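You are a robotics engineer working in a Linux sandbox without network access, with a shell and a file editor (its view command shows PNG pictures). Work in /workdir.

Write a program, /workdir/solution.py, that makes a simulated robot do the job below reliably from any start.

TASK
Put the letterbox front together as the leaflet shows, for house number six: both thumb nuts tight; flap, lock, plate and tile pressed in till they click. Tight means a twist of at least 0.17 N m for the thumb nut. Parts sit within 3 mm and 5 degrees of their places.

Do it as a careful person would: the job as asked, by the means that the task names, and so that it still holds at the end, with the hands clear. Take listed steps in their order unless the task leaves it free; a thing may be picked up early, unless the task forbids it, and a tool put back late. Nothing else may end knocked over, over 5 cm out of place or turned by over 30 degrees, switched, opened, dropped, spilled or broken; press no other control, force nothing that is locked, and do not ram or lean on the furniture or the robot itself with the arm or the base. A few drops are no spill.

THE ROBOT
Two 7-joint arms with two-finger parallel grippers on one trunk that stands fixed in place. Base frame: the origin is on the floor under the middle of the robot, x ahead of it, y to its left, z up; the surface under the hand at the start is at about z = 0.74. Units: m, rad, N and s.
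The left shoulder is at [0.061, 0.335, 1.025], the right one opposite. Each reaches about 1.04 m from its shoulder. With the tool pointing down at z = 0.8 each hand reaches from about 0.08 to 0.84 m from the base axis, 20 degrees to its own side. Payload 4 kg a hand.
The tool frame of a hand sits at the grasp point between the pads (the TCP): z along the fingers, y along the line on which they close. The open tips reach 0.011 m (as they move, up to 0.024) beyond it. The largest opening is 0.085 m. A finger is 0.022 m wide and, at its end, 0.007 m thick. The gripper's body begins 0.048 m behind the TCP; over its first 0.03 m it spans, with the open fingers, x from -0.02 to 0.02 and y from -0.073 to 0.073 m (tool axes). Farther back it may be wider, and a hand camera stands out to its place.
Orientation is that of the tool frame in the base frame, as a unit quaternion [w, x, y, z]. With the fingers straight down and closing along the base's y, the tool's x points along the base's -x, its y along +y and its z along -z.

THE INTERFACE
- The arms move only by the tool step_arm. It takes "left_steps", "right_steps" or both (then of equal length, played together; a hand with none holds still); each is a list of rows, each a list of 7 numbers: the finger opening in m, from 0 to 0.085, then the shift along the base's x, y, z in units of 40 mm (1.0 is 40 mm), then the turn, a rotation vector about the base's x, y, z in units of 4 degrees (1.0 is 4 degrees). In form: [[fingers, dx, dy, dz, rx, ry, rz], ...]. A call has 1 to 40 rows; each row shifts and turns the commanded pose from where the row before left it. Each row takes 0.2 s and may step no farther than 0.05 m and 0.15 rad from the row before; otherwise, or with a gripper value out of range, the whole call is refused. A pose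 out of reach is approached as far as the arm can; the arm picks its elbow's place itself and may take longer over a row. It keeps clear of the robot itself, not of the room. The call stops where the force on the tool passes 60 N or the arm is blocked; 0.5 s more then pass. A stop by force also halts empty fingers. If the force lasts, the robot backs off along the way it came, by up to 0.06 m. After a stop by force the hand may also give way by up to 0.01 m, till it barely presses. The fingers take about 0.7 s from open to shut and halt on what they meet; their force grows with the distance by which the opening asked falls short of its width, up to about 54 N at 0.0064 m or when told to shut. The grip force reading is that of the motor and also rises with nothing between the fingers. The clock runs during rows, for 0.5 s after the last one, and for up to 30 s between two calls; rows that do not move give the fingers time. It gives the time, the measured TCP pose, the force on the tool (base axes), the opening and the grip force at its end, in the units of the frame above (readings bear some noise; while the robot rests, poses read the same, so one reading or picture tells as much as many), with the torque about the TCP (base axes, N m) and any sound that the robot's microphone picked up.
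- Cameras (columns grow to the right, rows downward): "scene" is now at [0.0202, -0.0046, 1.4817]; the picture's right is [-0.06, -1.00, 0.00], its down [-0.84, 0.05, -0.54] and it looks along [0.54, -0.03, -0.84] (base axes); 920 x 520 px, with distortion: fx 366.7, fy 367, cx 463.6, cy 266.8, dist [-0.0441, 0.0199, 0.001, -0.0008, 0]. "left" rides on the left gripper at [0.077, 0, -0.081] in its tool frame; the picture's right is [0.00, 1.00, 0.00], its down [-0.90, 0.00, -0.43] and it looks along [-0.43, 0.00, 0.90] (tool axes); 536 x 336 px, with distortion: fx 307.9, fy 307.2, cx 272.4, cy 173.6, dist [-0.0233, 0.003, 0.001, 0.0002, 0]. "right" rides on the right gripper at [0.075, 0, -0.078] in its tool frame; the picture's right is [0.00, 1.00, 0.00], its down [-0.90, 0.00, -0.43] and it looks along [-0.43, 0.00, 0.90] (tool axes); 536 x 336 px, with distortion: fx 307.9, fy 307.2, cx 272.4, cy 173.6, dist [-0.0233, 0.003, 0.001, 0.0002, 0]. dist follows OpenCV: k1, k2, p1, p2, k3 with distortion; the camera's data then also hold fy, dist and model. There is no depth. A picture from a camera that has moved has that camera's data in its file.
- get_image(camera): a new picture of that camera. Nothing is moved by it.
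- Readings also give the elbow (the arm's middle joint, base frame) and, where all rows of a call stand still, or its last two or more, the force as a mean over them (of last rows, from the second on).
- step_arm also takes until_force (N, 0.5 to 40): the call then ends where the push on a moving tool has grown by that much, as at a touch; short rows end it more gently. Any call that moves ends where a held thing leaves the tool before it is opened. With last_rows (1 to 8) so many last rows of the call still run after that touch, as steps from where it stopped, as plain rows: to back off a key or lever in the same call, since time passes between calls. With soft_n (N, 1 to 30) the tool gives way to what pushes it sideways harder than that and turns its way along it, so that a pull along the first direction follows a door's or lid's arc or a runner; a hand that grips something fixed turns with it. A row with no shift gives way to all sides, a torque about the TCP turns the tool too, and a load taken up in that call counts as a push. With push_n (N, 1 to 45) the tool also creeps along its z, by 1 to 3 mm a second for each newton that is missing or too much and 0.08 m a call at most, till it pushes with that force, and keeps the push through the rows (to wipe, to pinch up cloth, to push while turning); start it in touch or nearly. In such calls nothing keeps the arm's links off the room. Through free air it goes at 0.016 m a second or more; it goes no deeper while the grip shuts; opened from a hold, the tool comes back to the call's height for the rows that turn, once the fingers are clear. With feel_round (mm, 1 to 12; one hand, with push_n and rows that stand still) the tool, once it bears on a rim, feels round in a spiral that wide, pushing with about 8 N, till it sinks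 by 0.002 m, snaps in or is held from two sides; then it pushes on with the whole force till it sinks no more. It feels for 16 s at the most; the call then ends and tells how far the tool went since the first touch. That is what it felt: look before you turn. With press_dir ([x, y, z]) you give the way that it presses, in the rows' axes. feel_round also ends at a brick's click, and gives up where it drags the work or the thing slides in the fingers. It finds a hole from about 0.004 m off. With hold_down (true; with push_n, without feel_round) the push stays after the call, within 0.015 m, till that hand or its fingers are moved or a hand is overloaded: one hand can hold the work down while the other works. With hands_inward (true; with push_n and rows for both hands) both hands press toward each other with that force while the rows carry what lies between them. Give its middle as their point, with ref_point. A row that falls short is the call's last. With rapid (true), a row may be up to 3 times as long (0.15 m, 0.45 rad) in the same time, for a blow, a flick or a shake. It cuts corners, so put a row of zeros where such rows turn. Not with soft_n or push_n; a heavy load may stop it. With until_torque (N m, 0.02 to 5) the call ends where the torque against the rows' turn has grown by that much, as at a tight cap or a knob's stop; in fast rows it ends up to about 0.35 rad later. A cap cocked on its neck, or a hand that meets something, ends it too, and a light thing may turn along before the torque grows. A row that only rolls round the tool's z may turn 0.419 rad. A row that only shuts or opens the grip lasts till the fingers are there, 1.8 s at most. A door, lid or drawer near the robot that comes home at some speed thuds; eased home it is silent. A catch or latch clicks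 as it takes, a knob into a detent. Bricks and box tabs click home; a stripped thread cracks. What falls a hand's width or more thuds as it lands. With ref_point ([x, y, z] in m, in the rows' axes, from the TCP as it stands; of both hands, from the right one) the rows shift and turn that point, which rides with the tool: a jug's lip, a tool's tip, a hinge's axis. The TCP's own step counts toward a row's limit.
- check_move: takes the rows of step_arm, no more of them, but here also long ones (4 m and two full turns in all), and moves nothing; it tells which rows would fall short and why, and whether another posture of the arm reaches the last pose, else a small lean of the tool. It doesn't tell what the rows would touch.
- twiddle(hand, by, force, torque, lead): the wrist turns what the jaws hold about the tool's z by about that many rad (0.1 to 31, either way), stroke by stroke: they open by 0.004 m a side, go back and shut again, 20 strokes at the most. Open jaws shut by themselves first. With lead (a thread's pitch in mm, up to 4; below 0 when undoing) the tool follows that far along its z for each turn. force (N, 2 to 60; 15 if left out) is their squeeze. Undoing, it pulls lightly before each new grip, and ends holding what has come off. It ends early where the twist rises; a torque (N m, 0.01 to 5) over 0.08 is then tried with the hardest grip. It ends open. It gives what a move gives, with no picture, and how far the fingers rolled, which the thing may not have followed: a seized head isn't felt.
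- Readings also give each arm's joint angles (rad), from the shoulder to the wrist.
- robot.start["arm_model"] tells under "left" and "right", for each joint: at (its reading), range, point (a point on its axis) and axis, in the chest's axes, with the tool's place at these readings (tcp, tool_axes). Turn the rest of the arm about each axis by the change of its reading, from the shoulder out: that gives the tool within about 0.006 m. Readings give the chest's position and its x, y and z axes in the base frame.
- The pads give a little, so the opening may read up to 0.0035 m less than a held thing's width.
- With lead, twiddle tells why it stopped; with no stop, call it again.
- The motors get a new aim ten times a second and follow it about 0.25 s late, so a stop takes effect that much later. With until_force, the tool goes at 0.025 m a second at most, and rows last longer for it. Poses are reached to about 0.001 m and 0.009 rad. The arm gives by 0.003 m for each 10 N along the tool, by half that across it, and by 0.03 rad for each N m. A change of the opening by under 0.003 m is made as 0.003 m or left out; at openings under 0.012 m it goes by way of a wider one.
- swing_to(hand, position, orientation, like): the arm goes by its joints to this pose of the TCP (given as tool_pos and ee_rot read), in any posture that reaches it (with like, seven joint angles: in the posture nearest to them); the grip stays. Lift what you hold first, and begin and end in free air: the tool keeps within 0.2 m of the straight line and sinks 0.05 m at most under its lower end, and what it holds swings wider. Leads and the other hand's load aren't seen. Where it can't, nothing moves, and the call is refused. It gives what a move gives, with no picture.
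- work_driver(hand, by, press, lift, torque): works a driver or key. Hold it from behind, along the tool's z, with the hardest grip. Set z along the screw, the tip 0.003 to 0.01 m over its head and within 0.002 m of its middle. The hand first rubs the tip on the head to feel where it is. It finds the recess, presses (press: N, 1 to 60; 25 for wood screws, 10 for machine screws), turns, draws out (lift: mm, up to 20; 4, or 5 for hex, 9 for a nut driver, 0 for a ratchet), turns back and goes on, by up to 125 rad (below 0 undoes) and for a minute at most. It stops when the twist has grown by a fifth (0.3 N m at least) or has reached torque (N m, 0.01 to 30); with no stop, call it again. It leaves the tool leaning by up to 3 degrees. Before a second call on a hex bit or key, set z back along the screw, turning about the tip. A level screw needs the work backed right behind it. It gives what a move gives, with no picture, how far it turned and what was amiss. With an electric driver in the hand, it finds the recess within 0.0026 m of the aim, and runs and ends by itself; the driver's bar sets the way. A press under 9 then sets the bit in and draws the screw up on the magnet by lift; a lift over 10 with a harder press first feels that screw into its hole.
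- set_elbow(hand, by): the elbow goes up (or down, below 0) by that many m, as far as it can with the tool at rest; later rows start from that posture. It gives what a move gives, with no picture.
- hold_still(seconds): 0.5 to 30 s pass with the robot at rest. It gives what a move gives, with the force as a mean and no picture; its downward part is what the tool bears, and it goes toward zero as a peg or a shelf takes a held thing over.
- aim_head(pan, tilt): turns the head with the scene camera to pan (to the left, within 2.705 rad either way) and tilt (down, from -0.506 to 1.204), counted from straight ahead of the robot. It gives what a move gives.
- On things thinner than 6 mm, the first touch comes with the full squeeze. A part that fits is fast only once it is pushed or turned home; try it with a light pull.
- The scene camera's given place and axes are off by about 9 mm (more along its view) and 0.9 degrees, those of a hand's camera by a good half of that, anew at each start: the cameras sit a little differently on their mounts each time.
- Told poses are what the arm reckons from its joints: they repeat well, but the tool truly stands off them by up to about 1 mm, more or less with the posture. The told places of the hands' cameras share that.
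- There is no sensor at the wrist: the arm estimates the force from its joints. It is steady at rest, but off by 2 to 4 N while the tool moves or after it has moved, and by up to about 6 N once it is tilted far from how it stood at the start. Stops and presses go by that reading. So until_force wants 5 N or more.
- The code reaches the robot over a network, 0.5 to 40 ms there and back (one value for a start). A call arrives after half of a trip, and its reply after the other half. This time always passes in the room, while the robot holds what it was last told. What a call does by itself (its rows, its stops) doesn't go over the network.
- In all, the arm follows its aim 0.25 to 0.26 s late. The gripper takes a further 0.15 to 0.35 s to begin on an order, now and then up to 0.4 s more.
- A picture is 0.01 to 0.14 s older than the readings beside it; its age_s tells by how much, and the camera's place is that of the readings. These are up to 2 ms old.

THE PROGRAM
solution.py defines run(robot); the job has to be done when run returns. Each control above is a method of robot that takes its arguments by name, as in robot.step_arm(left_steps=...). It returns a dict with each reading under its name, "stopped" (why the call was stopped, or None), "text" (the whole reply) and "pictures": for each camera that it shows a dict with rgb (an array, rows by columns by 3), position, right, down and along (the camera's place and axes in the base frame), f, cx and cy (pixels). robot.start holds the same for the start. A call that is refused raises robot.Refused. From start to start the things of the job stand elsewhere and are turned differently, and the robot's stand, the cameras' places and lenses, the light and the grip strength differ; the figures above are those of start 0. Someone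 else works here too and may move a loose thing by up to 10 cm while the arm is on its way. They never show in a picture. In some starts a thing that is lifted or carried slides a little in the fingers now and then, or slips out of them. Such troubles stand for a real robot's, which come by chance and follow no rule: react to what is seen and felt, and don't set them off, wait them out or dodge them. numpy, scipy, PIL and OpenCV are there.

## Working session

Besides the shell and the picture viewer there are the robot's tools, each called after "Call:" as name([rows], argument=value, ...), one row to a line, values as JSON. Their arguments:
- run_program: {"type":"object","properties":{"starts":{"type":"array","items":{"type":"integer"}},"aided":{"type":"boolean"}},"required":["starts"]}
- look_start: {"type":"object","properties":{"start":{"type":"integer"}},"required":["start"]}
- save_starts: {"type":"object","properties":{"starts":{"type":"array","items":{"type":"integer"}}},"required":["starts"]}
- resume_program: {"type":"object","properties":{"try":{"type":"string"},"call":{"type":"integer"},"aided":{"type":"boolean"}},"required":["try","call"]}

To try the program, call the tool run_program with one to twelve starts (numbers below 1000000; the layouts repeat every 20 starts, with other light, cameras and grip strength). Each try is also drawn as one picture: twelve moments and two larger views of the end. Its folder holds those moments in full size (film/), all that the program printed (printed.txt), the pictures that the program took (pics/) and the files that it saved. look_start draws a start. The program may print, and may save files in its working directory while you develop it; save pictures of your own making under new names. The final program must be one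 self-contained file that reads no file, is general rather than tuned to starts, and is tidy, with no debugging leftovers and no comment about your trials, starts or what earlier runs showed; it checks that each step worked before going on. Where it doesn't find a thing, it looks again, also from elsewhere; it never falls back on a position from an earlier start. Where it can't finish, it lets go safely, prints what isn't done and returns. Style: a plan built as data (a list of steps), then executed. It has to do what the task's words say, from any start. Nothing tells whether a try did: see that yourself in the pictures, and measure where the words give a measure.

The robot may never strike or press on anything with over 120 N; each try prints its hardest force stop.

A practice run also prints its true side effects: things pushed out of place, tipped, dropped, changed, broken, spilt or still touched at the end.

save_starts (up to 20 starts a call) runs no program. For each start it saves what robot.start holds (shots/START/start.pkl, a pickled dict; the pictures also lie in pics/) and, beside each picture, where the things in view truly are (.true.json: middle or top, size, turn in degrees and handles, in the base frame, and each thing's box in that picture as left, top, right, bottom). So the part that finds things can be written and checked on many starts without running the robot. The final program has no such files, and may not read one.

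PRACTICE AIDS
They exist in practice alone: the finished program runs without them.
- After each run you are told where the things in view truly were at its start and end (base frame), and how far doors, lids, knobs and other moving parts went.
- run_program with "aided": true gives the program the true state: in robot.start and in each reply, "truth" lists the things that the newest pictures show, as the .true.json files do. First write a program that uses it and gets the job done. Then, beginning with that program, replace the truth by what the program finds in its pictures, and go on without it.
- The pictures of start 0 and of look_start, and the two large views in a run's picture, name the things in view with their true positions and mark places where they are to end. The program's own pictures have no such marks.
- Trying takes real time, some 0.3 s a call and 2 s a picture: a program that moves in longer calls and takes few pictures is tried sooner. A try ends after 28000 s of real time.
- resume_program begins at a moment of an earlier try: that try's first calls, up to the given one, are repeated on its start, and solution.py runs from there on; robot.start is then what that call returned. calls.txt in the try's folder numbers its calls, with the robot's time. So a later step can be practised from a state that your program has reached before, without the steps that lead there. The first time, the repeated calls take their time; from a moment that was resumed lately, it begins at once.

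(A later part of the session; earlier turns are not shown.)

Call:
run_program(starts=[1000,1001,1002,1003,1004,1005,1006,1007,1008,1009])

```text
start 1000: the program ran to its end; ended at 907 s after 330 calls; force stops 0; side effects: none; picture: runs/035_start1000/film.png
truly, at the start (base frame, m): letterbox frame middle [0.534, -0.02, 0.757], turned -93.0 degrees; letterbox hatch middle [0.602, 0.293, 0.753], turned -75.0 degrees; face panel middle [0.402, 0.253, 0.756], turned -117.0 degrees; slot flap middle [0.345, -0.045, 0.75], turned -82.0 degrees; thumb nut middle [0.429, -0.189, 0.75], turned -31.0 degrees; thumb nut middle [0.421, -0.267, 0.75], turned -100.0 degrees; lock barrel middle [0.316, -0.252, 0.751], turned -99.0 degrees; mail plate middle [0.722, -0.261, 0.747], turned -40.0 degrees; number tile middle [0.504, -0.238, 0.747], turned -43.0 degrees; letterbox leaflet middle [0.804, 0.112, 0.873], turned -93.0 degrees; panel rest middle [0.402, 0.253, 0.746], turned -117.0 degrees
truly, at the end (base frame, m): letterbox frame middle [0.533, -0.023, 0.757], turned -94.0 degrees; letterbox hatch middle [0.511, -0.022, 0.779], turned -94.0 degrees; face panel middle [0.499, -0.022, 0.78], turned -95.0 degrees; slot flap middle [0.591, -0.028, 0.777], turned -94.0 degrees; thumb nut middle [0.493, -0.107, 0.794], turned -44.0 degrees; thumb nut middle [0.506, 0.065, 0.794], turned -97.0 degrees; lock barrel middle [0.491, -0.023, 0.781], turned -95.0 degrees; mail plate middle [0.511, 0.019, 0.788], turned -95.0 degrees; number tile middle [0.495, -0.067, 0.788], turned -94.0 degrees; boxwood sprig middle [0.521, 0.5, 0.815], turned -90.0 degrees; boxwood sprig middle [0.521, 0.58, 0.815], turned -90.0 degrees; pot lid middle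 [0.395, 0.54, 0.762], turned -90.0 degrees; boxwood sprig middle [0.601, 0.5, 0.815], turned -90.0 degrees; brass pot middle [0.395, 0.69, 0.771], turned -90.0 degrees; boxwood sprig middle [0.601, 0.58, 0.815], turned -90.0 degrees; sprig block middle [0.56, 0.54, 0.76], turned -90.0 degrees

start 1001: the program ran to its end; ended at 907 s after 361 calls; force stops 0; side effects: none; picture: runs/035_start1001/film.png
truly, at the start (base frame, m): letterbox frame middle [0.496, -0.036, 0.757], turned 69.0 degrees; letterbox hatch middle [0.639, 0.276, 0.753], turned -76.0 degrees; face panel middle [0.441, 0.237, 0.756], turned -80.0 degrees; slot flap middle [0.704, -0.193, 0.75], turned 95.0 degrees; thumb nut middle [0.409, -0.225, 0.75], turned -65.0 degrees; thumb nut middle [0.514, -0.267, 0.75], turned -126.0 degrees; lock barrel middle [0.637, -0.223, 0.751], turned 151.0 degrees; mail plate middle [0.572, -0.341, 0.747], turned -176.0 degrees; number tile middle [0.594, -0.284, 0.747], turned -39.0 degrees; panel rest middle [0.441, 0.237, 0.746], turned -80.0 degrees; boxwood sprig middle [0.571, 0.45, 0.815], turned -90.0 degrees; boxwood sprig middle [0.651, 0.45, 0.815], turned -90.0 degrees; boxwood sprig middle [0.571, 0.53, 0.815], turned -90.0 degrees; letterbox leaflet middle [0.873, -0.06, 0.873], turned -94.0 degrees; sprig block middle [0.61, 0.49, 0.76], turned -90.0 degrees; boxwood sprig middle [0.651, 0.53, 0.815], turned -90.0 degrees
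truly, at the end (base frame, m): letterbox frame middle [0.496, -0.035, 0.757], turned 69.0 degrees; letterbox hatch middle [0.517, -0.042, 0.779], turned 69.0 degrees; face panel middle [0.529, -0.046, 0.78], turned 70.0 degrees; slot flap middle [0.442, -0.014, 0.777], turned 69.0 degrees; thumb nut middle [0.559, 0.034, 0.794], turned -74.0 degrees; thumb nut middle [0.498, -0.127, 0.794], turned -140.0 degrees; lock barrel middle [0.537, -0.046, 0.781], turned -111.0 degrees; mail plate middle [0.507, -0.082, 0.788], turned 69.0 degrees; number tile middle [0.545, -0.003, 0.788], turned 70.0 degrees; pot lid middle [0.445, 0.49, 0.762], turned -90.0 degrees; boxwood sprig middle [0.571, 0.45, 0.815], turned -90.0 degrees; boxwood sprig middle [0.571, 0.53, 0.815], turned -90.0 degrees; brass pot middle [0.445, 0.64, 0.771], turned -90.0 degrees; boxwood sprig middle [0.651, 0.45, 0.815], turned -90.0 degrees; boxwood sprig middle [0.651, 0.53, 0.815], turned -90.0 degrees; panel rest middle [0.441, 0.237, 0.746], turned -80.0 degrees

start 1002: the program ran to its end; ended at 1161 s after 456 calls; force stops 0; side effects: none; picture: runs/035_start1002/film.png
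truly, at the start (base frame, m): letterbox frame middle [0.441, -0.026, 0.757], turned -91.0 degrees; letterbox hatch middle [0.551, 0.27, 0.753], turned -94.0 degrees; face panel middle [0.404, 0.232, 0.756], turned -91.0 degrees; slot flap middle [0.27, -0.03, 0.75], turned -95.0 degrees; thumb nut middle [0.287, -0.189, 0.75], turned 85.0 degrees; thumb nut middle [0.287, -0.303, 0.75], turned -60.0 degrees; lock barrel middle [0.414, -0.239, 0.751], turned -44.0 degrees; mail plate middle [0.606, -0.304, 0.747], turned 25.0 degrees; number tile middle [0.573, -0.207, 0.747], turned -154.0 degrees; panel rest middle [0.404, 0.232, 0.746], turned -91.0 degrees; letterbox leaflet middle [0.784, 0.032, 0.873], turned -95.0 degrees; boxwood sprig middle [0.471, 0.45, 0.815], turned -90.0 degrees; boxwood sprig middle [0.551, 0.45, 0.815], turned -90.0 degrees
truly, at the end (base frame, m): letterbox frame middle [0.441, -0.026, 0.757], turned -90.0 degrees; letterbox hatch middle [0.42, -0.026, 0.779], turned -90.0 degrees; face panel middle [0.408, -0.026, 0.78], turned -91.0 degrees; slot flap middle [0.499, -0.027, 0.777], turned -90.0 degrees; thumb nut middle [0.409, 0.06, 0.794], turned 91.0 degrees; thumb nut middle [0.407, -0.112, 0.794], turned -38.0 degrees; lock barrel middle [0.4, -0.029, 0.782], turned 89.0 degrees; mail plate middle [0.416, 0.015, 0.788], turned -90.0 degrees; number tile middle [0.407, -0.072, 0.788], turned -90.0 degrees; boxwood sprig middle [0.471, 0.45, 0.815], turned -90.0 degrees; boxwood sprig middle [0.471, 0.53, 0.815], turned -90.0 degrees; pot lid middle [0.345, 0.49, 0.762], turned -90.0 degrees; boxwood sprig middle [0.551, 0.45, 0.815], turned -90.0 degrees; boxwood sprig middle [0.551, 0.53, 0.815], turned -90.0 degrees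; brass pot middle [0.345, 0.64, 0.771], turned -90.0 degrees; sprig block middle [0.51, 0.49, 0.76], turned -90.0 degrees

start 1003: the program ran to its end; ended at 998 s after 402 calls; force stops 0; side effects: none; picture: runs/035_start1003/film.png
truly, at the start (base frame, m): letterbox frame middle [0.54, 0.029, 0.757], turned 180.0 degrees; letterbox hatch middle [0.577, 0.343, 0.753], turned 62.0 degrees; face panel middle [0.372, 0.244, 0.756], turned -90.0 degrees; slot flap middle [0.344, -0.048, 0.75], turned -83.0 degrees; thumb nut middle [0.434, -0.175, 0.75], turned 110.0 degrees; thumb nut middle [0.457, -0.246, 0.75], turned -56.0 degrees; lock barrel middle [0.601, -0.17, 0.751], turned -160.0 degrees; mail plate middle [0.544, -0.179, 0.747], turned -126.0 degrees; number tile middle [0.339, -0.231, 0.747], turned 102.0 degrees; panel rest middle [0.372, 0.244, 0.746], turned -90.0 degrees; boxwood sprig middle [0.521, 0.5, 0.815], turned -90.0 degrees
truly, at the end (base frame, m): letterbox frame middle [0.541, 0.03, 0.757], turned 179.0 degrees; letterbox hatch middle [0.541, 0.052, 0.779], turned 180.0 degrees; face panel middle [0.541, 0.063, 0.78], turned 179.0 degrees; slot flap middle [0.54, -0.028, 0.777], turned 179.0 degrees; thumb nut middle [0.627, 0.063, 0.794], turned 90.0 degrees; thumb nut middle [0.455, 0.064, 0.794], turned -31.0 degrees; lock barrel middle [0.538, 0.072, 0.781], turned 180.0 degrees; mail plate middle [0.582, 0.055, 0.788], turned 179.0 degrees; number tile middle [0.495, 0.064, 0.788], turned 179.0 degrees; boxwood sprig middle [0.521, 0.5, 0.815], turned -90.0 degrees; boxwood sprig middle [0.521, 0.58, 0.815], turned -90.0 degrees; pot lid middle [0.395, 0.54, 0.762], turned -90.0 degrees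; boxwood sprig middle [0.601, 0.5, 0.815], turned -90.0 degrees; brass pot middle [0.395, 0.69, 0.771], turned -90.0 degrees; boxwood sprig middle [0.601, 0.58, 0.815], turned -90.0 degrees; panel rest middle [0.372, 0.244, 0.746], turned -90.0 degrees

start 1004: the program ran to its end; ended at 973 s after 390 calls; force stops 0; side effects: none; picture: runs/035_start1004/film.png
truly, at the start (base frame, m): letterbox frame middle [0.477, 0.067, 0.757], turned -90.0 degrees; letterbox hatch middle [0.671, 0.408, 0.753], turned 14.0 degrees; face panel middle [0.395, 0.349, 0.756], turned -93.0 degrees; slot flap middle [0.326, 0.007, 0.75], turned -89.0 degrees; thumb nut middle [0.408, -0.111, 0.75], turned -101.0 degrees; thumb nut middle [0.536, -0.165, 0.75], turned -6.0 degrees; lock barrel middle [0.359, -0.242, 0.751], turned -135.0 degrees; mail plate middle [0.635, -0.026, 0.747], turned -147.0 degrees; number tile middle [0.538, -0.103, 0.747], turned -15.0 degrees; panel rest middle [0.395, 0.349, 0.746], turned -93.0 degrees
truly, at the end (base frame, m): letterbox frame middle [0.476, 0.066, 0.757], turned -90.0 degrees; letterbox hatch middle [0.454, 0.067, 0.779], turned -90.0 degrees; face panel middle [0.442, 0.066, 0.78], turned -90.0 degrees; slot flap middle [0.534, 0.066, 0.777], turned -90.0 degrees; thumb nut middle [0.442, -0.019, 0.794], turned -88.0 degrees; thumb nut middle [0.442, 0.153, 0.794], turned -6.0 degrees; lock barrel middle [0.434, 0.064, 0.781], turned -90.0 degrees; mail plate middle [0.45, 0.107, 0.788], turned -89.0 degrees; number tile middle [0.443, 0.02, 0.788], turned -90.0 degrees; boxwood sprig middle [0.521, 0.55, 0.815], turned -90.0 degrees; boxwood sprig middle [0.521, 0.63, 0.815], turned -90.0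 degrees; pot lid middle [0.395, 0.59, 0.762], turned -90.0 degrees; panel rest middle [0.395, 0.349, 0.746], turned -93.0 degrees; boxwood sprig middle [0.601, 0.55, 0.815], turned -90.0 degrees; boxwood sprig middle [0.601, 0.63, 0.815], turned -90.0 degrees; brass pot middle [0.395, 0.74, 0.771], turned -90.0 degrees

start 1005: the program ran to its end; ended at 991 s after 389 calls; force stops 1, the hardest at 60 N; side effects: none; picture: runs/035_start1005/film.png
truly, at the start (base frame, m): letterbox frame middle [0.442, 0.085, 0.757], turned -89.0 degrees; letterbox hatch middle [0.505, 0.366, 0.753], turned -93.0 degrees; face panel middle [0.336, 0.366, 0.756], turned -70.0 degrees; slot flap middle [0.27, 0.061, 0.75], turned -93.0 degrees; thumb nut middle [0.455, -0.103, 0.75], turned -31.0 degrees; thumb nut middle [0.416, -0.203, 0.75], turned -102.0 degrees; lock barrel middle [0.503, -0.163, 0.751], turned 20.0 degrees; mail plate middle [0.552, -0.153, 0.747], turned 73.0 degrees; number tile middle [0.615, -0.183, 0.747], turned -168.0 degrees; letterbox leaflet middle [0.699, 0.151, 0.873], turned -95.0 degrees; boxwood sprig middle [0.552, 0.55, 0.815], turned -90.0 degrees; boxwood sprig middle [0.472, 0.549, 0.815], turned -90.0 degrees; panel rest middle [0.336, 0.366, 0.746], turned -70.0 degrees; boxwood sprig middle [0.552, 0.629, 0.815], turned -90.0 degrees; boxwood sprig middle [0.472, 0.629, 0.815], turned -90.0 degrees; sprig block middle [0.51, 0.59, 0.76], turned -90.0 degrees
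truly, at the end (base frame, m): letterbox frame middle [0.444, 0.086, 0.757], turned -90.0 degrees; letterbox hatch middle [0.423, 0.087, 0.779], turned -90.0 degrees; face panel middle [0.411, 0.087, 0.78], turned -90.0 degrees; slot flap middle [0.502, 0.086, 0.777], turned -90.0 degrees; thumb nut middle [0.41, 0.001, 0.794], turned -24.0 degrees; thumb nut middle [0.411, 0.173, 0.794], turned -89.0 degrees; lock barrel middle [0.403, 0.084, 0.781], turned 90.0 degrees; mail plate middle [0.419, 0.128, 0.788], turned -90.0 degrees; number tile middle [0.411, 0.041, 0.788], turned -90.0 degrees; boxwood sprig middle [0.472, 0.549, 0.815], turned -90.0 degrees; boxwood sprig middle [0.472, 0.629, 0.815], turned -90.0 degrees; pot lid middle [0.345, 0.59, 0.762], turned -90.0 degrees; boxwood sprig middle [0.552, 0.55, 0.815], turned -90.0 degrees; panel rest middle [0.337, 0.366, 0.746], turned -70.0 degrees; boxwood sprig middle [0.552, 0.629, 0.815], turned -90.0 degrees; sprig block middle [0.51, 0.59, 0.76], turned -90.0 degrees

start 1006: the program ran to its end; ended at 1295 s after 497 calls; force stops 0; side effects: none; picture: runs/035_start1006/film.png
truly, at the start (base frame, m): letterbox frame middle [0.661, -0.031, 0.757], turned 145.0 degrees; letterbox hatch middle [0.905, 0.142, 0.753], turned -118.0 degrees; face panel middle [0.741, 0.263, 0.756], turned -122.0 degrees; slot flap middle [0.501, 0.092, 0.75], turned 41.0 degrees; thumb nut middle [0.435, -0.044, 0.75], turned -165.0 degrees; thumb nut middle [0.382, -0.129, 0.75], turned -154.0 degrees; lock barrel middle [0.52, -0.131, 0.751], turned -134.0 degrees; mail plate middle [0.54, -0.257, 0.747], turned -32.0 degrees; number tile middle [0.657, -0.297, 0.747], turned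 37.0 degrees
truly, at the end (base frame, m): letterbox frame middle [0.623, -0.049, 0.757], turned 146.0 degrees; letterbox hatch middle [0.636, -0.031, 0.779], turned 146.0 degrees; face panel middle [0.642, -0.021, 0.78], turned 146.0 degrees; slot flap middle [0.591, -0.098, 0.777], turned -33.0 degrees; thumb nut middle [0.571, 0.027, 0.794], turned 173.0 degrees; thumb nut middle [0.714, -0.068, 0.794], turned -175.0 degrees; lock barrel middle [0.644, -0.012, 0.782], turned 146.0 degrees; mail plate middle [0.671, -0.05, 0.788], turned 146.0 degrees; number tile middle [0.603, 0.005, 0.788], turned 146.0 degrees

start 1007: the program ran to its end; ended at 871 s after 335 calls; force stops 0; side effects: none; picture: runs/035_start1007/film.png
truly, at the start (base frame, m): letterbox frame middle [0.408, -0.046, 0.757], turned -91.0 degrees; letterbox hatch middle [0.525, 0.207, 0.753], turned 87.0 degrees; face panel middle [0.307, 0.212, 0.756], turned -103.0 degrees; slot flap middle [0.275, -0.065, 0.75], turned 94.0 degrees; thumb nut middle [0.218, -0.147, 0.75], turned -85.0 degrees; thumb nut middle [0.235, -0.22, 0.75], turned -81.0 degrees; lock barrel middle [0.465, -0.33, 0.751], turned 130.0 degrees; mail plate middle [0.601, -0.256, 0.747], turned 161.0 degrees; number tile middle [0.427, -0.262, 0.747], turned 5.0 degrees; panel rest middle [0.307, 0.212, 0.746], turned -103.0 degrees; letterbox leaflet middle [0.727, 0.06, 0.873], turned -92.0 degrees
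truly, at the end (base frame, m): letterbox frame middle [0.404, -0.045, 0.757], turned -91.0 degrees; letterbox hatch middle [0.382, -0.045, 0.779], turned -91.0 degrees; face panel middle [0.369, -0.044, 0.78], turned -91.0 degrees; slot flap middle [0.462, -0.046, 0.777], turned 89.0 degrees; thumb nut middle [0.368, -0.131, 0.794], turned -74.0 degrees; thumb nut middle [0.371, 0.041, 0.794], turned -68.0 degrees; lock barrel middle [0.362, -0.047, 0.782], turned 88.0 degrees; mail plate middle [0.378, -0.003, 0.788], turned -91.0 degrees; number tile middle [0.368, -0.09, 0.788], turned -91.0 degrees; boxwood sprig middle [0.421, 0.45, 0.815], turned -90.0 degrees; boxwood sprig middle [0.421, 0.53, 0.815], turned -90.0 degrees; boxwood sprig middle [0.501, 0.45, 0.815], turned -90.0 degrees; boxwood sprig middle [0.501, 0.53, 0.815], turned -90.0 degrees; pot lid middle [0.295, 0.49, 0.762], turned -90.0 degrees; brass pot middle [0.295, 0.64, 0.771], turned -90.0 degrees; sprig block middle [0.46, 0.49, 0.76], turned -90.0 degrees

start 1008: the program ran to its end; ended at 1312 s after 589 calls; force stops 0; side effects: none; picture: runs/035_start1008/film.png
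truly, at the start (base frame, m): letterbox frame middle [0.493, -0.052, 0.757], turned -179.0 degrees; letterbox hatch middle [0.539, 0.249, 0.753], turned -91.0 degrees; face panel middle [0.341, 0.166, 0.756], turned -67.0 degrees; slot flap middle [0.285, -0.146, 0.75], turned -81.0 degrees; thumb nut middle [0.471, -0.338, 0.75], turned 4.0 degrees; thumb nut middle [0.262, -0.293, 0.75], turned -89.0 degrees; lock barrel middle [0.552, -0.245, 0.751], turned -159.0 degrees; mail plate middle [0.494, -0.228, 0.747], turned 88.0 degrees; number tile middle [0.372, -0.251, 0.747], turned -64.0 degrees; panel rest middle [0.341, 0.166, 0.746], turned -67.0 degrees; letterbox leaflet middle [0.778, -0.02, 0.873], turned -82.0 degrees; boxwood sprig middle [0.471, 0.4, 0.815], turned -90.0 degrees; boxwood sprig middle [0.551, 0.4, 0.815], turned -90.0 degrees
truly, at the end (base frame, m): letterbox frame middle [0.493, -0.052, 0.757], turned -180.0 degrees; letterbox hatch middle [0.493, -0.03, 0.779], turned -180.0 degrees; face panel middle [0.493, -0.018, 0.78], turned -180.0 degrees; slot flap middle [0.494, -0.11, 0.777], turned -180.0 degrees; thumb nut middle [0.407, -0.018, 0.794], turned 49.0 degrees; thumb nut middle [0.579, -0.017, 0.794], turned -70.0 degrees; lock barrel middle [0.49, -0.01, 0.781], turned 180.0 degrees; mail plate middle [0.534, -0.026, 0.788], turned -180.0 degrees; number tile middle [0.447, -0.019, 0.788], turned -180.0 degrees; boxwood sprig middle [0.471, 0.48, 0.815], turned -90.0 degrees; boxwood sprig middle [0.471, 0.4, 0.815], turned -90.0 degrees; pot lid middle [0.345, 0.44, 0.762], turned -90.0 degrees; brass pot middle [0.345, 0.59, 0.771], turned -90.0 degrees; boxwood sprig middle [0.551, 0.48, 0.815], turned -90.0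 degrees; boxwood sprig middle [0.551, 0.4, 0.815], turned -90.0 degrees; round planter middle [0.505, 0.59, 0.789], turned -90.0 degrees

start 1009: the program ran to its end; ended at 1074 s after 428 calls; force stops 0; side effects: none; picture: runs/035_start1009/film.png
truly, at the start (base frame, m): letterbox frame middle [0.407, 0.086, 0.757], turned 91.0 degrees; letterbox hatch middle [0.523, 0.396, 0.753], turned -88.0 degrees; face panel middle [0.405, 0.34, 0.756], turned -94.0 degrees; slot flap middle [0.236, -0.081, 0.75], turned -87.0 degrees; thumb nut middle [0.365, -0.083, 0.75], turned -72.0 degrees; thumb nut middle [0.308, -0.158, 0.75], turned -85.0 degrees; lock barrel middle [0.339, -0.248, 0.751], turned 56.0 degrees; mail plate middle [0.394, -0.153, 0.747], turned 102.0 degrees; number tile middle [0.521, -0.178, 0.747], turned 67.0 degrees; panel rest middle [0.405, 0.34, 0.746], turned -94.0 degrees; letterbox leaflet middle [0.732, -0.011, 0.873], turned -93.0 degrees; boxwood sprig middle [0.501, 0.55, 0.815], turned -90.0 degrees; boxwood sprig middle [0.421, 0.55, 0.815], turned -90.0 degrees
truly, at the end (base frame, m): letterbox frame middle [0.397, 0.088, 0.757], turned 95.0 degrees; letterbox hatch middle [0.419, 0.089, 0.779], turned 95.0 degrees; face panel middle [0.43, 0.091, 0.78], turned 95.0 degrees; slot flap middle [0.34, 0.083, 0.777], turned -85.0 degrees; thumb nut middle [0.423, 0.176, 0.794], turned -56.0 degrees; thumb nut middle [0.438, 0.005, 0.794], turned -95.0 degrees; lock barrel middle [0.438, 0.094, 0.781], turned 94.0 degrees; mail plate middle [0.426, 0.05, 0.788], turned 95.0 degrees; number tile middle [0.426, 0.137, 0.788], turned 95.0 degrees; boxwood sprig middle [0.421, 0.55, 0.815],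 turned -90.0 degrees; boxwood sprig middle [0.421, 0.63, 0.815], turned -90.0 degrees; boxwood sprig middle [0.501, 0.55, 0.815], turned -90.0 degrees; pot lid middle [0.295, 0.59, 0.762], turned -90.0 degrees; boxwood sprig middle [0.501, 0.63, 0.815], turned -90.0 degrees; sprig block middle [0.46, 0.59, 0.76], turned -90.0 degrees; panel rest middle [0.404, 0.34, 0.746], turned -94.0 degrees
```

```bash
cd /workdir; md5sum solution.py; ls runs/035_start1008 runs/035_start1008/film | head -30; ls runs/035_start1008/pics | head -5; ls runs/035_start1008/pics | wc -l; wc -c runs/035_*/printed.txt; awk '{print $4}' runs/035_start1008/calls.txt | sort | uniq -c; awk 'NF>4' runs/035_start1008/calls.txt | head
cat > work/t62.py <<'EOF'
import numpy as np
# frame, hatch, panel, flap, nut, nut, lock, plate, tile: x y z yaw
R={1000:"533 -23 757 -94;511 -22 779 -94;499 -22 780 -95;591 -28 777 -94;493 -107 794 0;506 65 794 0;491 -23 781 -95;511 19 788 -95;495 -67 788 -94",
1001:"496 -35 757 69;517 -42 779 69;529 -46 780 70;442 -14 777 69;559 34 794 0;498 -127 794 0;537 -46 781 -111;507 -82 788 69;545 -3 788 70",
1002:"441 -26 757 -90;420 -26 779 -90;408 -26 780 -91;499 -27 777 -90;409 60 794 0;407 -112 794 0;400 -29 782 89;416 15 788 -90;407 -72 788 -90",
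1003:"541 30 757 179;541 52 779 180;541 63 780 179;540 -28 777 179;627 63 794 0;455 64 794 0;538 72 781 180;582 55 788 179;495 64 788 179",
1004:"476 66 757 -90;454 67 779 -90;442 66 780 -90;534 66 777 -90;442 -19 794 0;442 153 794 0;434 64 781 -90;450 107 788 -89;443 20 788 -90",
1005:"444 86 757 -90;423 87 779 -90;411 87 780 -90;502 86 777 -90;410 1 794 0;411 173 794 0;403 84 781 90;419 128 788 -90;411 41 788 -90",
1006:"623 -49 757 146;636 -31 779 146;642 -21 780 146;591 -98 777 -33;571 27 794 0;714 -68 794 0;644 -12 782 146;671 -50 788 146;603 5 788 146",
1007:"404 -45 757 -91;382 -45 779 -91;369 -44 780 -91;462 -46 777 89;368 -131 794 0;371 41 794 0;362 -47 782 88;378 -3 788 -91;368 -90 788 -91",
1008:"493 -52 757 180;493 -30 779 180;493 -18 780 180;494 -110 777 180;407 -18 794 0;579 -17 794 0;490 -10 781 180;534 -26 788 180;447 -19 788 180",
1009:"397 88 757 95;419 89 779 95;430 91 780 95;340 83 777 -85;423 176 794 0;438 5 794 0;438 94 781 94;426 50 788 95;426 137 788 95"}
S=[('hatch',0,-22,360),('panel',0,-34,360),('flap',0,58,180),('nut',86,-34,0),('nut',86,-34,0),('lock',3,-42,180),('plate',-41,-26,360),('tile',46,-34,360)]
for k,s in R.items():
    P=np.array([r.split() for r in s.split(';')],float); f=P[0]; a=np.radians(f[3]); M=np.array([[np.cos(a),np.sin(a)],[-np.sin(a),np.cos(a)]])
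    d=[];t=[]
    for p,(n,x,y,per) in zip(P[1:],S):
        q=M@(p[:2]-f[:2]); q[0]=abs(q[0]) if n=='nut' else q[0]
        d.append(np.hypot(*(q-(x,y)))); t.append(abs((p[3]-f[3]+per/2)%per-per/2) if per else 0)
    print(k,'worst %.1f mm (%s), %.0f deg'%(max(d),S[np.argmax(d)][0],max(t)))
EOF
python3 work/t62.py
```

```text
389879155f1bb6dbab3bf1474b085c70  solution.py
runs/035_start1008:
calls.txt
film
film.png
pics
printed.txt
solution.py

runs/035_start1008/film:
00_0s.png
01_66s.png
02_107s.png
03_160s.png
04_243s.png
05_339s.png
06_618s.png
07_699s.png
08_796s.png
09_1027s.png
10_1167s.png
11_1312s.png
000_left.json
000_left.png
000_right.json
000_right.png
000_scene.json
294
0 runs/035_start1000/printed.txt
0 runs/035_start1001/printed.txt
0 runs/035_start1002/printed.txt
0 runs/035_start1003/printed.txt
0 runs/035_start1004/printed.txt
0 runs/035_start1005/printed.txt
0 runs/035_start1006/printed.txt
0 runs/035_start1007/printed.txt
0 runs/035_start1008/printed.txt
0 runs/035_start1009/printed.txt
0 total
     23 aim_head
     84 check_move
    144 get_image
    302 step_arm
     30 swing_to
      6 twiddle
1000 worst 1.4 mm (panel), 1 deg
1001 worst 1.7 mm (panel), 1 deg
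1002 worst 2.0 mm (nut), 1 deg
1003 worst 1.6 mm (nut), 1 deg
1004 worst 1.0 mm (lock), 1 deg
1005 worst 1.4 mm (nut), 0 deg
1006 worst 1.1 mm (nut), 1 deg
1007 worst 1.3 mm (tile), 1 deg
1008 worst 1.0 mm (flap), 0 deg
1009 worst 0.9 mm (hatch), 1 deg
```

View /workdir/runs/035_start1008/film.png

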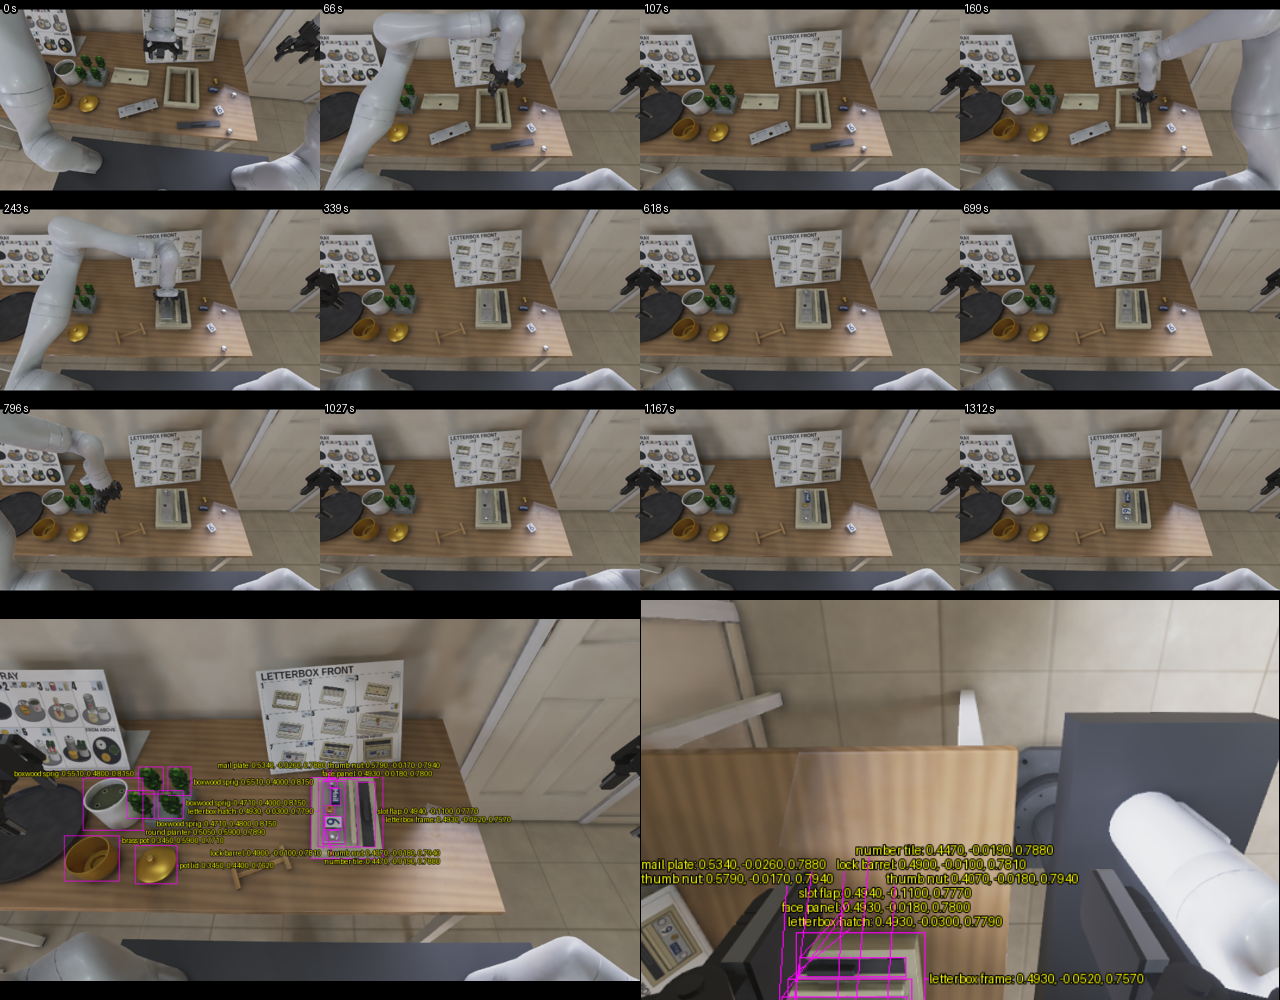

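```bash
cd /workdir && md5sum solution.py && wc -l solution.py && python3 -c "import ast;ast.parse(open('solution.py').read());print('parses')" && grep -nE "open\(|pickle|imwrite|truth|np\.save|np\.load" solution.py | head; for d in runs/035_start*; do echo "$d calls=$(wc -l < $d/calls.txt) aim_head=$(grep -c aim_head $d/calls.txt) printed=$(wc -c < $d/printed.txt)"; done; ls runs/035_start1008; head -20 runs/035_start1008/calls.txt | cut -c1-220
```

```text
389879155f1bb6dbab3bf1474b085c70  solution.py
2010 solution.py
parses
runs/035_start1000 calls=330 aim_head=9 printed=0
runs/035_start1001 calls=361 aim_head=9 printed=0
runs/035_start1002 calls=456 aim_head=15 printed=0
runs/035_start1003 calls=402 aim_head=11 printed=0
runs/035_start1004 calls=390 aim_head=11 printed=0
runs/035_start1005 calls=389 aim_head=11 printed=0
runs/035_start1006 calls=497 aim_head=13 printed=0
runs/035_start1007 calls=335 aim_head=9 printed=0
runs/035_start1008 calls=589 aim_head=23 printed=0
runs/035_start1009 calls=428 aim_head=13 printed=0
calls.txt
film
film.png
pics
printed.txt
solution.py
1 1.3 s step_arm
2 2.5 s step_arm
3 12.9 s swing_to
4 18.2 s swing_to
5 19.3 s aim_head
6 19.3 s get_image
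7 26.6 s step_arm
8 26.6 s get_image
9 30.8 s step_arm
10 30.8 s get_image
11 37.3 s step_arm
12 37.3 s get_image
13 40.0 s step_arm
14 40.1 s get_image
15 47.6 s step_arm
16 50.4 s swing_to
17 55.4 s step_arm
18 55.4 s get_image
19 59.9 s step_arm
20 59.9 s get_image
```

```bash
cd /workdir && grep -nE "^def |^class |^    def " solution.py | sed -n 1,200p; tail -n 150 solution.py
```

```text
26:def pose(shift=(0, 0, 0), turn=(0, 0, 0)):
34:def flat(x=0.0, y=0.0, z=0.0, yaw=0.0):
38:def raised(at, height):
42:def apply(at, points):
46:def turn_of(at):
50:def yaw_of(at):
55:def tilt_of(at):
59:def apart(one, two):
64:def wrap(angle, period=360.0):
68:def unit(vectors):
72:def span(half, step):
79:def lean_of(tool):
84:def twist_of(tool):
91:def line(start, end, step=4.0):
100:def rect(x, y, length, width, z, step=4.0):
105:def ring(x, y, across, z, count=24):
111:def box(x, y, length, width, low, high):
115:def turned(*profile):
120:def block_edges(length, width, height, step):
127:class Shape:
137:def cloud(shape, step=8.0):
145:def turned_over(shape, turn):
190:def tip_reach(width):
195:def finger_shape(width):
207:class View:
210:    def __init__(self, picture, fix=np.eye(4)):
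225:    def hue(self):
234:    def slopes(self):
240:    def pixels(self, local):
250:    def project(self, points):
253:    def inside(self, pixels, margin=4):
257:    def mask(self, points):
261:    def plane(self, image, at, half_x, half_y, step):
267:def hull_mask(pixels, size):
271:def sample(image, pixels, mode=cv2.INTER_LINEAR):
276:def hidden(eye, points, shape, shrink):
293:def in_picture(view, local, points):
299:def silhouette(view, local, bodies):
317:def outline(view, shape, at, others=()):
340:def find_edges(view, local, points, reach):
356:def adjust(sights, poses, spread, reaches, start=None):
365:    def misses(trial):
384:def search(view, points, at, radius, turn, heights):
402:def distinct(trials, points, count):
413:def refine(view, shape, at, spread, others=(), reaches=(4, 3, 2, 2)):
423:def locate(view, shape, at, spread, radius, turn=0.0, heights=(0,), others=()):
438:def calibrate(views, shape, seen_at):
445:    def poses(values):
448:    def misses(values):
467:def ramp(values, start, full):
471:def under(image, mask):
476:def average(image, boxes, yaw, step):
485:def fence(length, width, gap, thick=8):
493:class Patch:
517:class Overview:
520:    def __init__(self, view):
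543:    def table(self):
549:    def compare(self, earlier):
556:    def newness(self, shape, at):
560:    def changes(self, shape, step=3.0):
568:    def level(self, image, height, step):
572:    def spot(self, name, near=None, step=3.0):
590:    def blot(self, shape, at):
596:    def clutter(self, step=10.0):
618:class Failed(Exception):
622:class Link:
625:    def __init__(self, robot):
630:    def call(self, control, **arguments):
640:    def picture(self, camera):
644:class Arm:
648:    def __init__(self, link, name):
659:    def reading(self, what):
663:    def tool(self):
669:    def width(self):
672:    def look(self):
678:    def bearing(self, at):
681:    def winding(self, at):
685:    def stretch(self, at):
688:    def bend(self, at):
695:    def eased(self, at, pivot):
704:    def route(self, goals, step=35.0, sweep=8.0):
725:    def row(self, shift=(0, 0, 0), turn=(0, 0, 0)):
728:    def rows(self, poses):
731:    def reaches(self, *goals):
735:    def play(self, rows, **options):
744:    def move(self, *goals, step=35.0, **options):
749:    def go(self, *goals, step=35.0):
755:    def lift(self, height):
761:    def lower(self, goal):
765:    def feel(self, force=12):
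770:    def settle(self, goal, lever=20.0):
779:    def grip(self, opening):
783:    def use(self, control, **arguments):
788:    def swing(self, at, bend):
794:    def swing_home(self):
808:def marks(z, rings=(), paths=()):
824:class Part:
851:class Thing:
858:    def __post_init__(self):
862:    def own(self):
866:    def upright(self):
870:    def round(self):
875:    def long(self):
879:    def marked(self):
884:    def rest(self):
889:    def points(self, step=8.0):
892:    def clearest(self, view):
896:    def likeness(self, view):
905:    def filling(self, view):
916:    def glimpse(self, view, radius, turn, others):
948:    def merit(self, view, share):
956:class Grip:
962:def pinch(tips, width, yaw=0.0, lean=0.0):
968:def pinches(tips, width, yaws, leans=(0,)):
972:def grips(thing):
985:def handles(thing, studs=False):
1008:def rested(shape, at, ground):
1020:def lumps(view, at, radius):
1037:def keyway(view, lock):
1054:def hand_balls(opening):
1065:class Bench:
1068:    def __init__(self, robot):
1084:    def place_of(self, name):
1087:    def seat_of(self, step):
1090:    def record(self, name, at):
1094:    def assembly(self):
1099:    def occluders(self, name):
1107:    def others(self, but):
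1111:    def ground(self, but, near, radius):
1116:    def obstacles(self, but=None):
1119:    def gaps(self, tree, poses, balls):
1125:    def effort(self, tree, arm, at, opening):
1133:    def choose(self, options, limit=np.inf):
1143:    def nearest(self, ways, opening):
1154:    def travel(self, goal):
1178:    def park(self):
1184:    def work_with(self, arm):
1189:    def clear_view(self):
1198:    def vantage(self, at, height, yaws):
1204:    def look_over(self):
1210:    def sweep(self, kind):
1221:    def find_frame(self):
1233:    def survey(self, kinds):
1262:    def measure_frame(self, guesses):
1279:    def follow_frame(self, view, radius=5):
1286:    def learn_cameras(self):
1295:    def learn_camera(self, arm):
1317:    def sight(self, view, thing, radius, turn, yaws=(0,)):
1331:    def inspect(self, kind):
1344:    def credence(self, thing, ground):
1352:    def candidates(self, view, thing, cells, ground, others):
1371:    def fits(self, view, start, others):
1385:    def readings(self, view, kind, near, cells):
1411:    def recognise(self, view, kind, near, cells):
1419:    def sightings(self, kind, places):
1433:    def hunt(self, kind, places):
1454:class Job(Bench):
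1456:    def begin(self, step):
1464:    def room(self, tree, thing, grip):
1468:    def takes(self, tree, thing, ways):
1474:    def carries(self, tree, step, thing):
1487:    def grasp(self, thing, grip):
1514:    def take_up(self, thing):
1525:    def release(self):
1532:    def set_down(self, goal):
1538:    def let_go(self):
1556:    def drag(self, thing):
1586:    def relays(self, tree, thing):
1601:    def relay(self, thing):
1621:    def shift(self, thing, trouble, distances, turns):
1656:    def draw_frame_near(self, _step=None):
1667:    def ready(self, step):
1694:    def fetch(self, thing, grip):
1709:    def check_load(self):
1726:    def height(self, step):
1730:    def land(self, step, spin, feel):
1759:    def tip_in(self):
1768:    def push(self):
1778:    def insert(self, step, spin):
1788:    def lies_in_seat(self, step):
1796:    def put(self, step):
1810:    def misplaced(self, step, what):
1816:    def tighten(self, step):
1840:    def turn_keyway(self, step):
1864:    def press(self, step):
1881:    def confirm(self, step):
1902:    def check_panel(self, _step=None):
1916:    def lay_back(self, off):
1932:    def recover(self, step, kinds):
1948:class Step:
1972:def carry_out(job, step):
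1997:def run(robot):
            arm.lift(40)
        raise Failed("the lock does not turn into line")

    def press(self, step):
        """Presses a part in with the shut fingers, unless it has clicked already."""
        if self.link.clicks > self.clicks:
            return
        part = PARTS[step.kind]
        top = self.seat_of(step) @ flat(z=part.top)
        upright = [top @ pinch((0, 0, 0), 0, yaw) for yaw in ANY_WAY]
        goal, = self.nearest(lambda arm: [[arm.eased(at, top[:3, 3])] for at in upright], 0.0)
        arm = self.arm
        self.travel(raised(goal, part.sunk + 12))
        arm.settle(raised(goal, part.sunk + 8))
        arm.lower(raised(goal, -4))
        clicked = self.push()
        arm.lift(40)
        if not clicked:
            raise self.misplaced(step, "did not click")

    def confirm(self, step):
        """Looks, from a second side too if in doubt, whether a step's part sits in its place."""
        long = self.fitted[step.name].long
        height, yaws = (150, (0, 180)) if long else (110, (90, 270) if step.kind == "lock" else ANY_WAY)
        for rise, turn in ((0, 0), (25, 25)):
            view = self.vantage(self.seat_of(step), height + rise, np.add(yaws, turn))
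            self.follow_frame(view, 16 if step.kind == "nut" else 5)
            seat, thing, others = self.seat_of(step), self.assembly()[step.name], self.occluders(step.name)
            thing.at, share = locate(view, thing.shape, seat, LYING, 4, 0, others=others)
            distance, angle = apart(refine(view, thing.shape, thing.at, FREE, others)[0] if long else thing.at, seat)
            if step.kind == "lock":
                angle = abs(keyway(view, seat)[0])
            seen = share > (0.65 if step.kind == "panel" else 0.35) and (not thing.marked or thing.likeness(view) > 0.5)
            if seen and distance < 4.5 and (angle < 5 or step.kind == "nut"):
                return self.record(step.name, thing.at)
        if Job.tighten not in step.actions and Job.press not in step.actions:
            raise self.misplaced(step, "does not lie in its place")
        print(f"The {step.name} is fast, but it does not look right.")

    # ---- putting things right

    def check_panel(self, _step=None):
        """Measures where the panel sits on its studs, and puts the hatch right if that has been lifted onto the rim."""
        for _ in range(3 if "panel" in self.fitted else 0):
            view, others = self.measure_frame([self.frame]), self.occluders("panel")
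            shape, place = SHAPES["panel"], self.place_of("panel")
            at, _ = locate(view, shape, place, ASKEW, 14, 3, (0, 4, 8), others)
            at, share = refine(view, shape, at, ASKEW, others)
            if share < 0.5:
                return
            if (apply(at, cloud(shape)) - apply(place, cloud(shape)))[:, 2].max() < 6:
                self.record("panel", refine(view, shape, flat(*at[:2, 3], place[2, 3], yaw_of(at)), LYING, others)[0])
                return
            self.lay_back(at @ inv(place))

    def lay_back(self, off):
        """Lays the hatch, which is off its place by a pose, back into the frame with all that it carries."""
        part, hatch = PARTS["hatch"], self.place_of("hatch")
        start, end = self.nearest(lambda arm: [[off @ hatch @ grip.at, hatch @ grip.at] for grip in
                                               pinches(part.tips, part.width, (0, 180), (0, -16, 16))], part.width + 14)
        arm = self.arm
        self.travel(raised(start, 25))
        if not arm.lower(raised(start, 2)):
            arm.grip(0)
            arm.go(raised(start, 8), raised(end, 14), step=8)
            arm.lower(raised(end, -2))
            if arm.tool[2, 3] > end[2, 3] + part.sunk:
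                arm.feel()
            arm.grip(part.width + 14)
        arm.lift(45)

    def recover(self, step, kinds):
        """Looks over the table anew after a mishap, and for a step's part, unless that is in its place."""
        self.loose = [thing for thing in self.loose if thing is not self.wanted]
        moved = self.survey(kinds)
        lost = [thing for thing in moved if thing.kind == step.kind and step.name not in self.fitted]
        self.loose = [thing for thing in self.loose if thing not in lost]
        self.check_panel()
        if step.name not in self.fitted:
            places = [thing.at for thing in lost + [self.wanted] if thing]
            places += [self.bias @ at for at in self.overview.changes(LIES[step.kind][0])]
            self.hunt(step.kind, itertools.chain(places, self.sweep(step.kind)))
        if not (self.wanted and self.wanted.askew and step.name not in self.fitted):
            self.draw_frame_near()


@dataclass
class Step:
    name: str
    kind: str
    base: str           # what carries it
    seat: np.ndarray    # its pose on that
    actions: tuple


LAY = Job.put, Job.confirm
CLICK = Job.put, Job.press, Job.confirm
SCREW = Job.put, Job.tighten, Job.confirm
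PLAN = [
    Step("flap", "flap", "frame", flat(0, 58, 26), CLICK),
    Step("hatch", "hatch", "frame", flat(0, -22, 26), LAY),
    Step("panel", "panel", "hatch", flat(0, -12, 9), LAY + (Job.draw_frame_near,)),
    Step("left nut", "nut", "hatch", flat(-86, -12, 17), SCREW),
    Step("right nut", "nut", "hatch", flat(86, -12, 17), SCREW + (Job.check_panel,)),
    Step("lock", "lock", "panel", flat(3, -8, -8.3), (Job.put, Job.turn_keyway, Job.press, Job.confirm)),
    Step("plate", "plate", "panel", flat(-41, 8, 5), CLICK),
    Step("tile", "tile", "panel", flat(46, 0, 5), CLICK),
]
TRIES = 12


def carry_out(job, step):
    """Does a step, looking over the table anew after each mishap. Gives the reason if it cannot."""
    reason, done = None, 0
    job.begin(step)
    for _ in range(TRIES):
        kinds = [other.kind for other in PLAN if other.name not in job.fitted]
        done = max(done, 1) if step.name in job.fitted else 0
        try:
            if not job.overview:
                job.survey(kinds)
            elif job.before:
                job.recover(step, kinds)
            else:
                job.before = job.look_over()
            for action in step.actions[done:]:
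                action(job, step)
                done += 1
            return None
        except (Failed, ValueError, TypeError, IndexError, cv2.error) as failure:
            reason = str(failure)
            with suppress(Failed):
                job.let_go()
    return reason


def run(robot):
    job = Job(robot)
    with suppress(Failed):
        job.clear_view()
    for index, step in enumerate(PLAN):
        reason = carry_out(job, step)
        if reason:
            print(f"Not done: {', '.join(rest.name for rest in PLAN[index:])} ({reason}).")
            break
    try:
        job.park()
    except Failed as failure:
        job.let_go()
        print(f"The hands are not parked ({failure}).")
```

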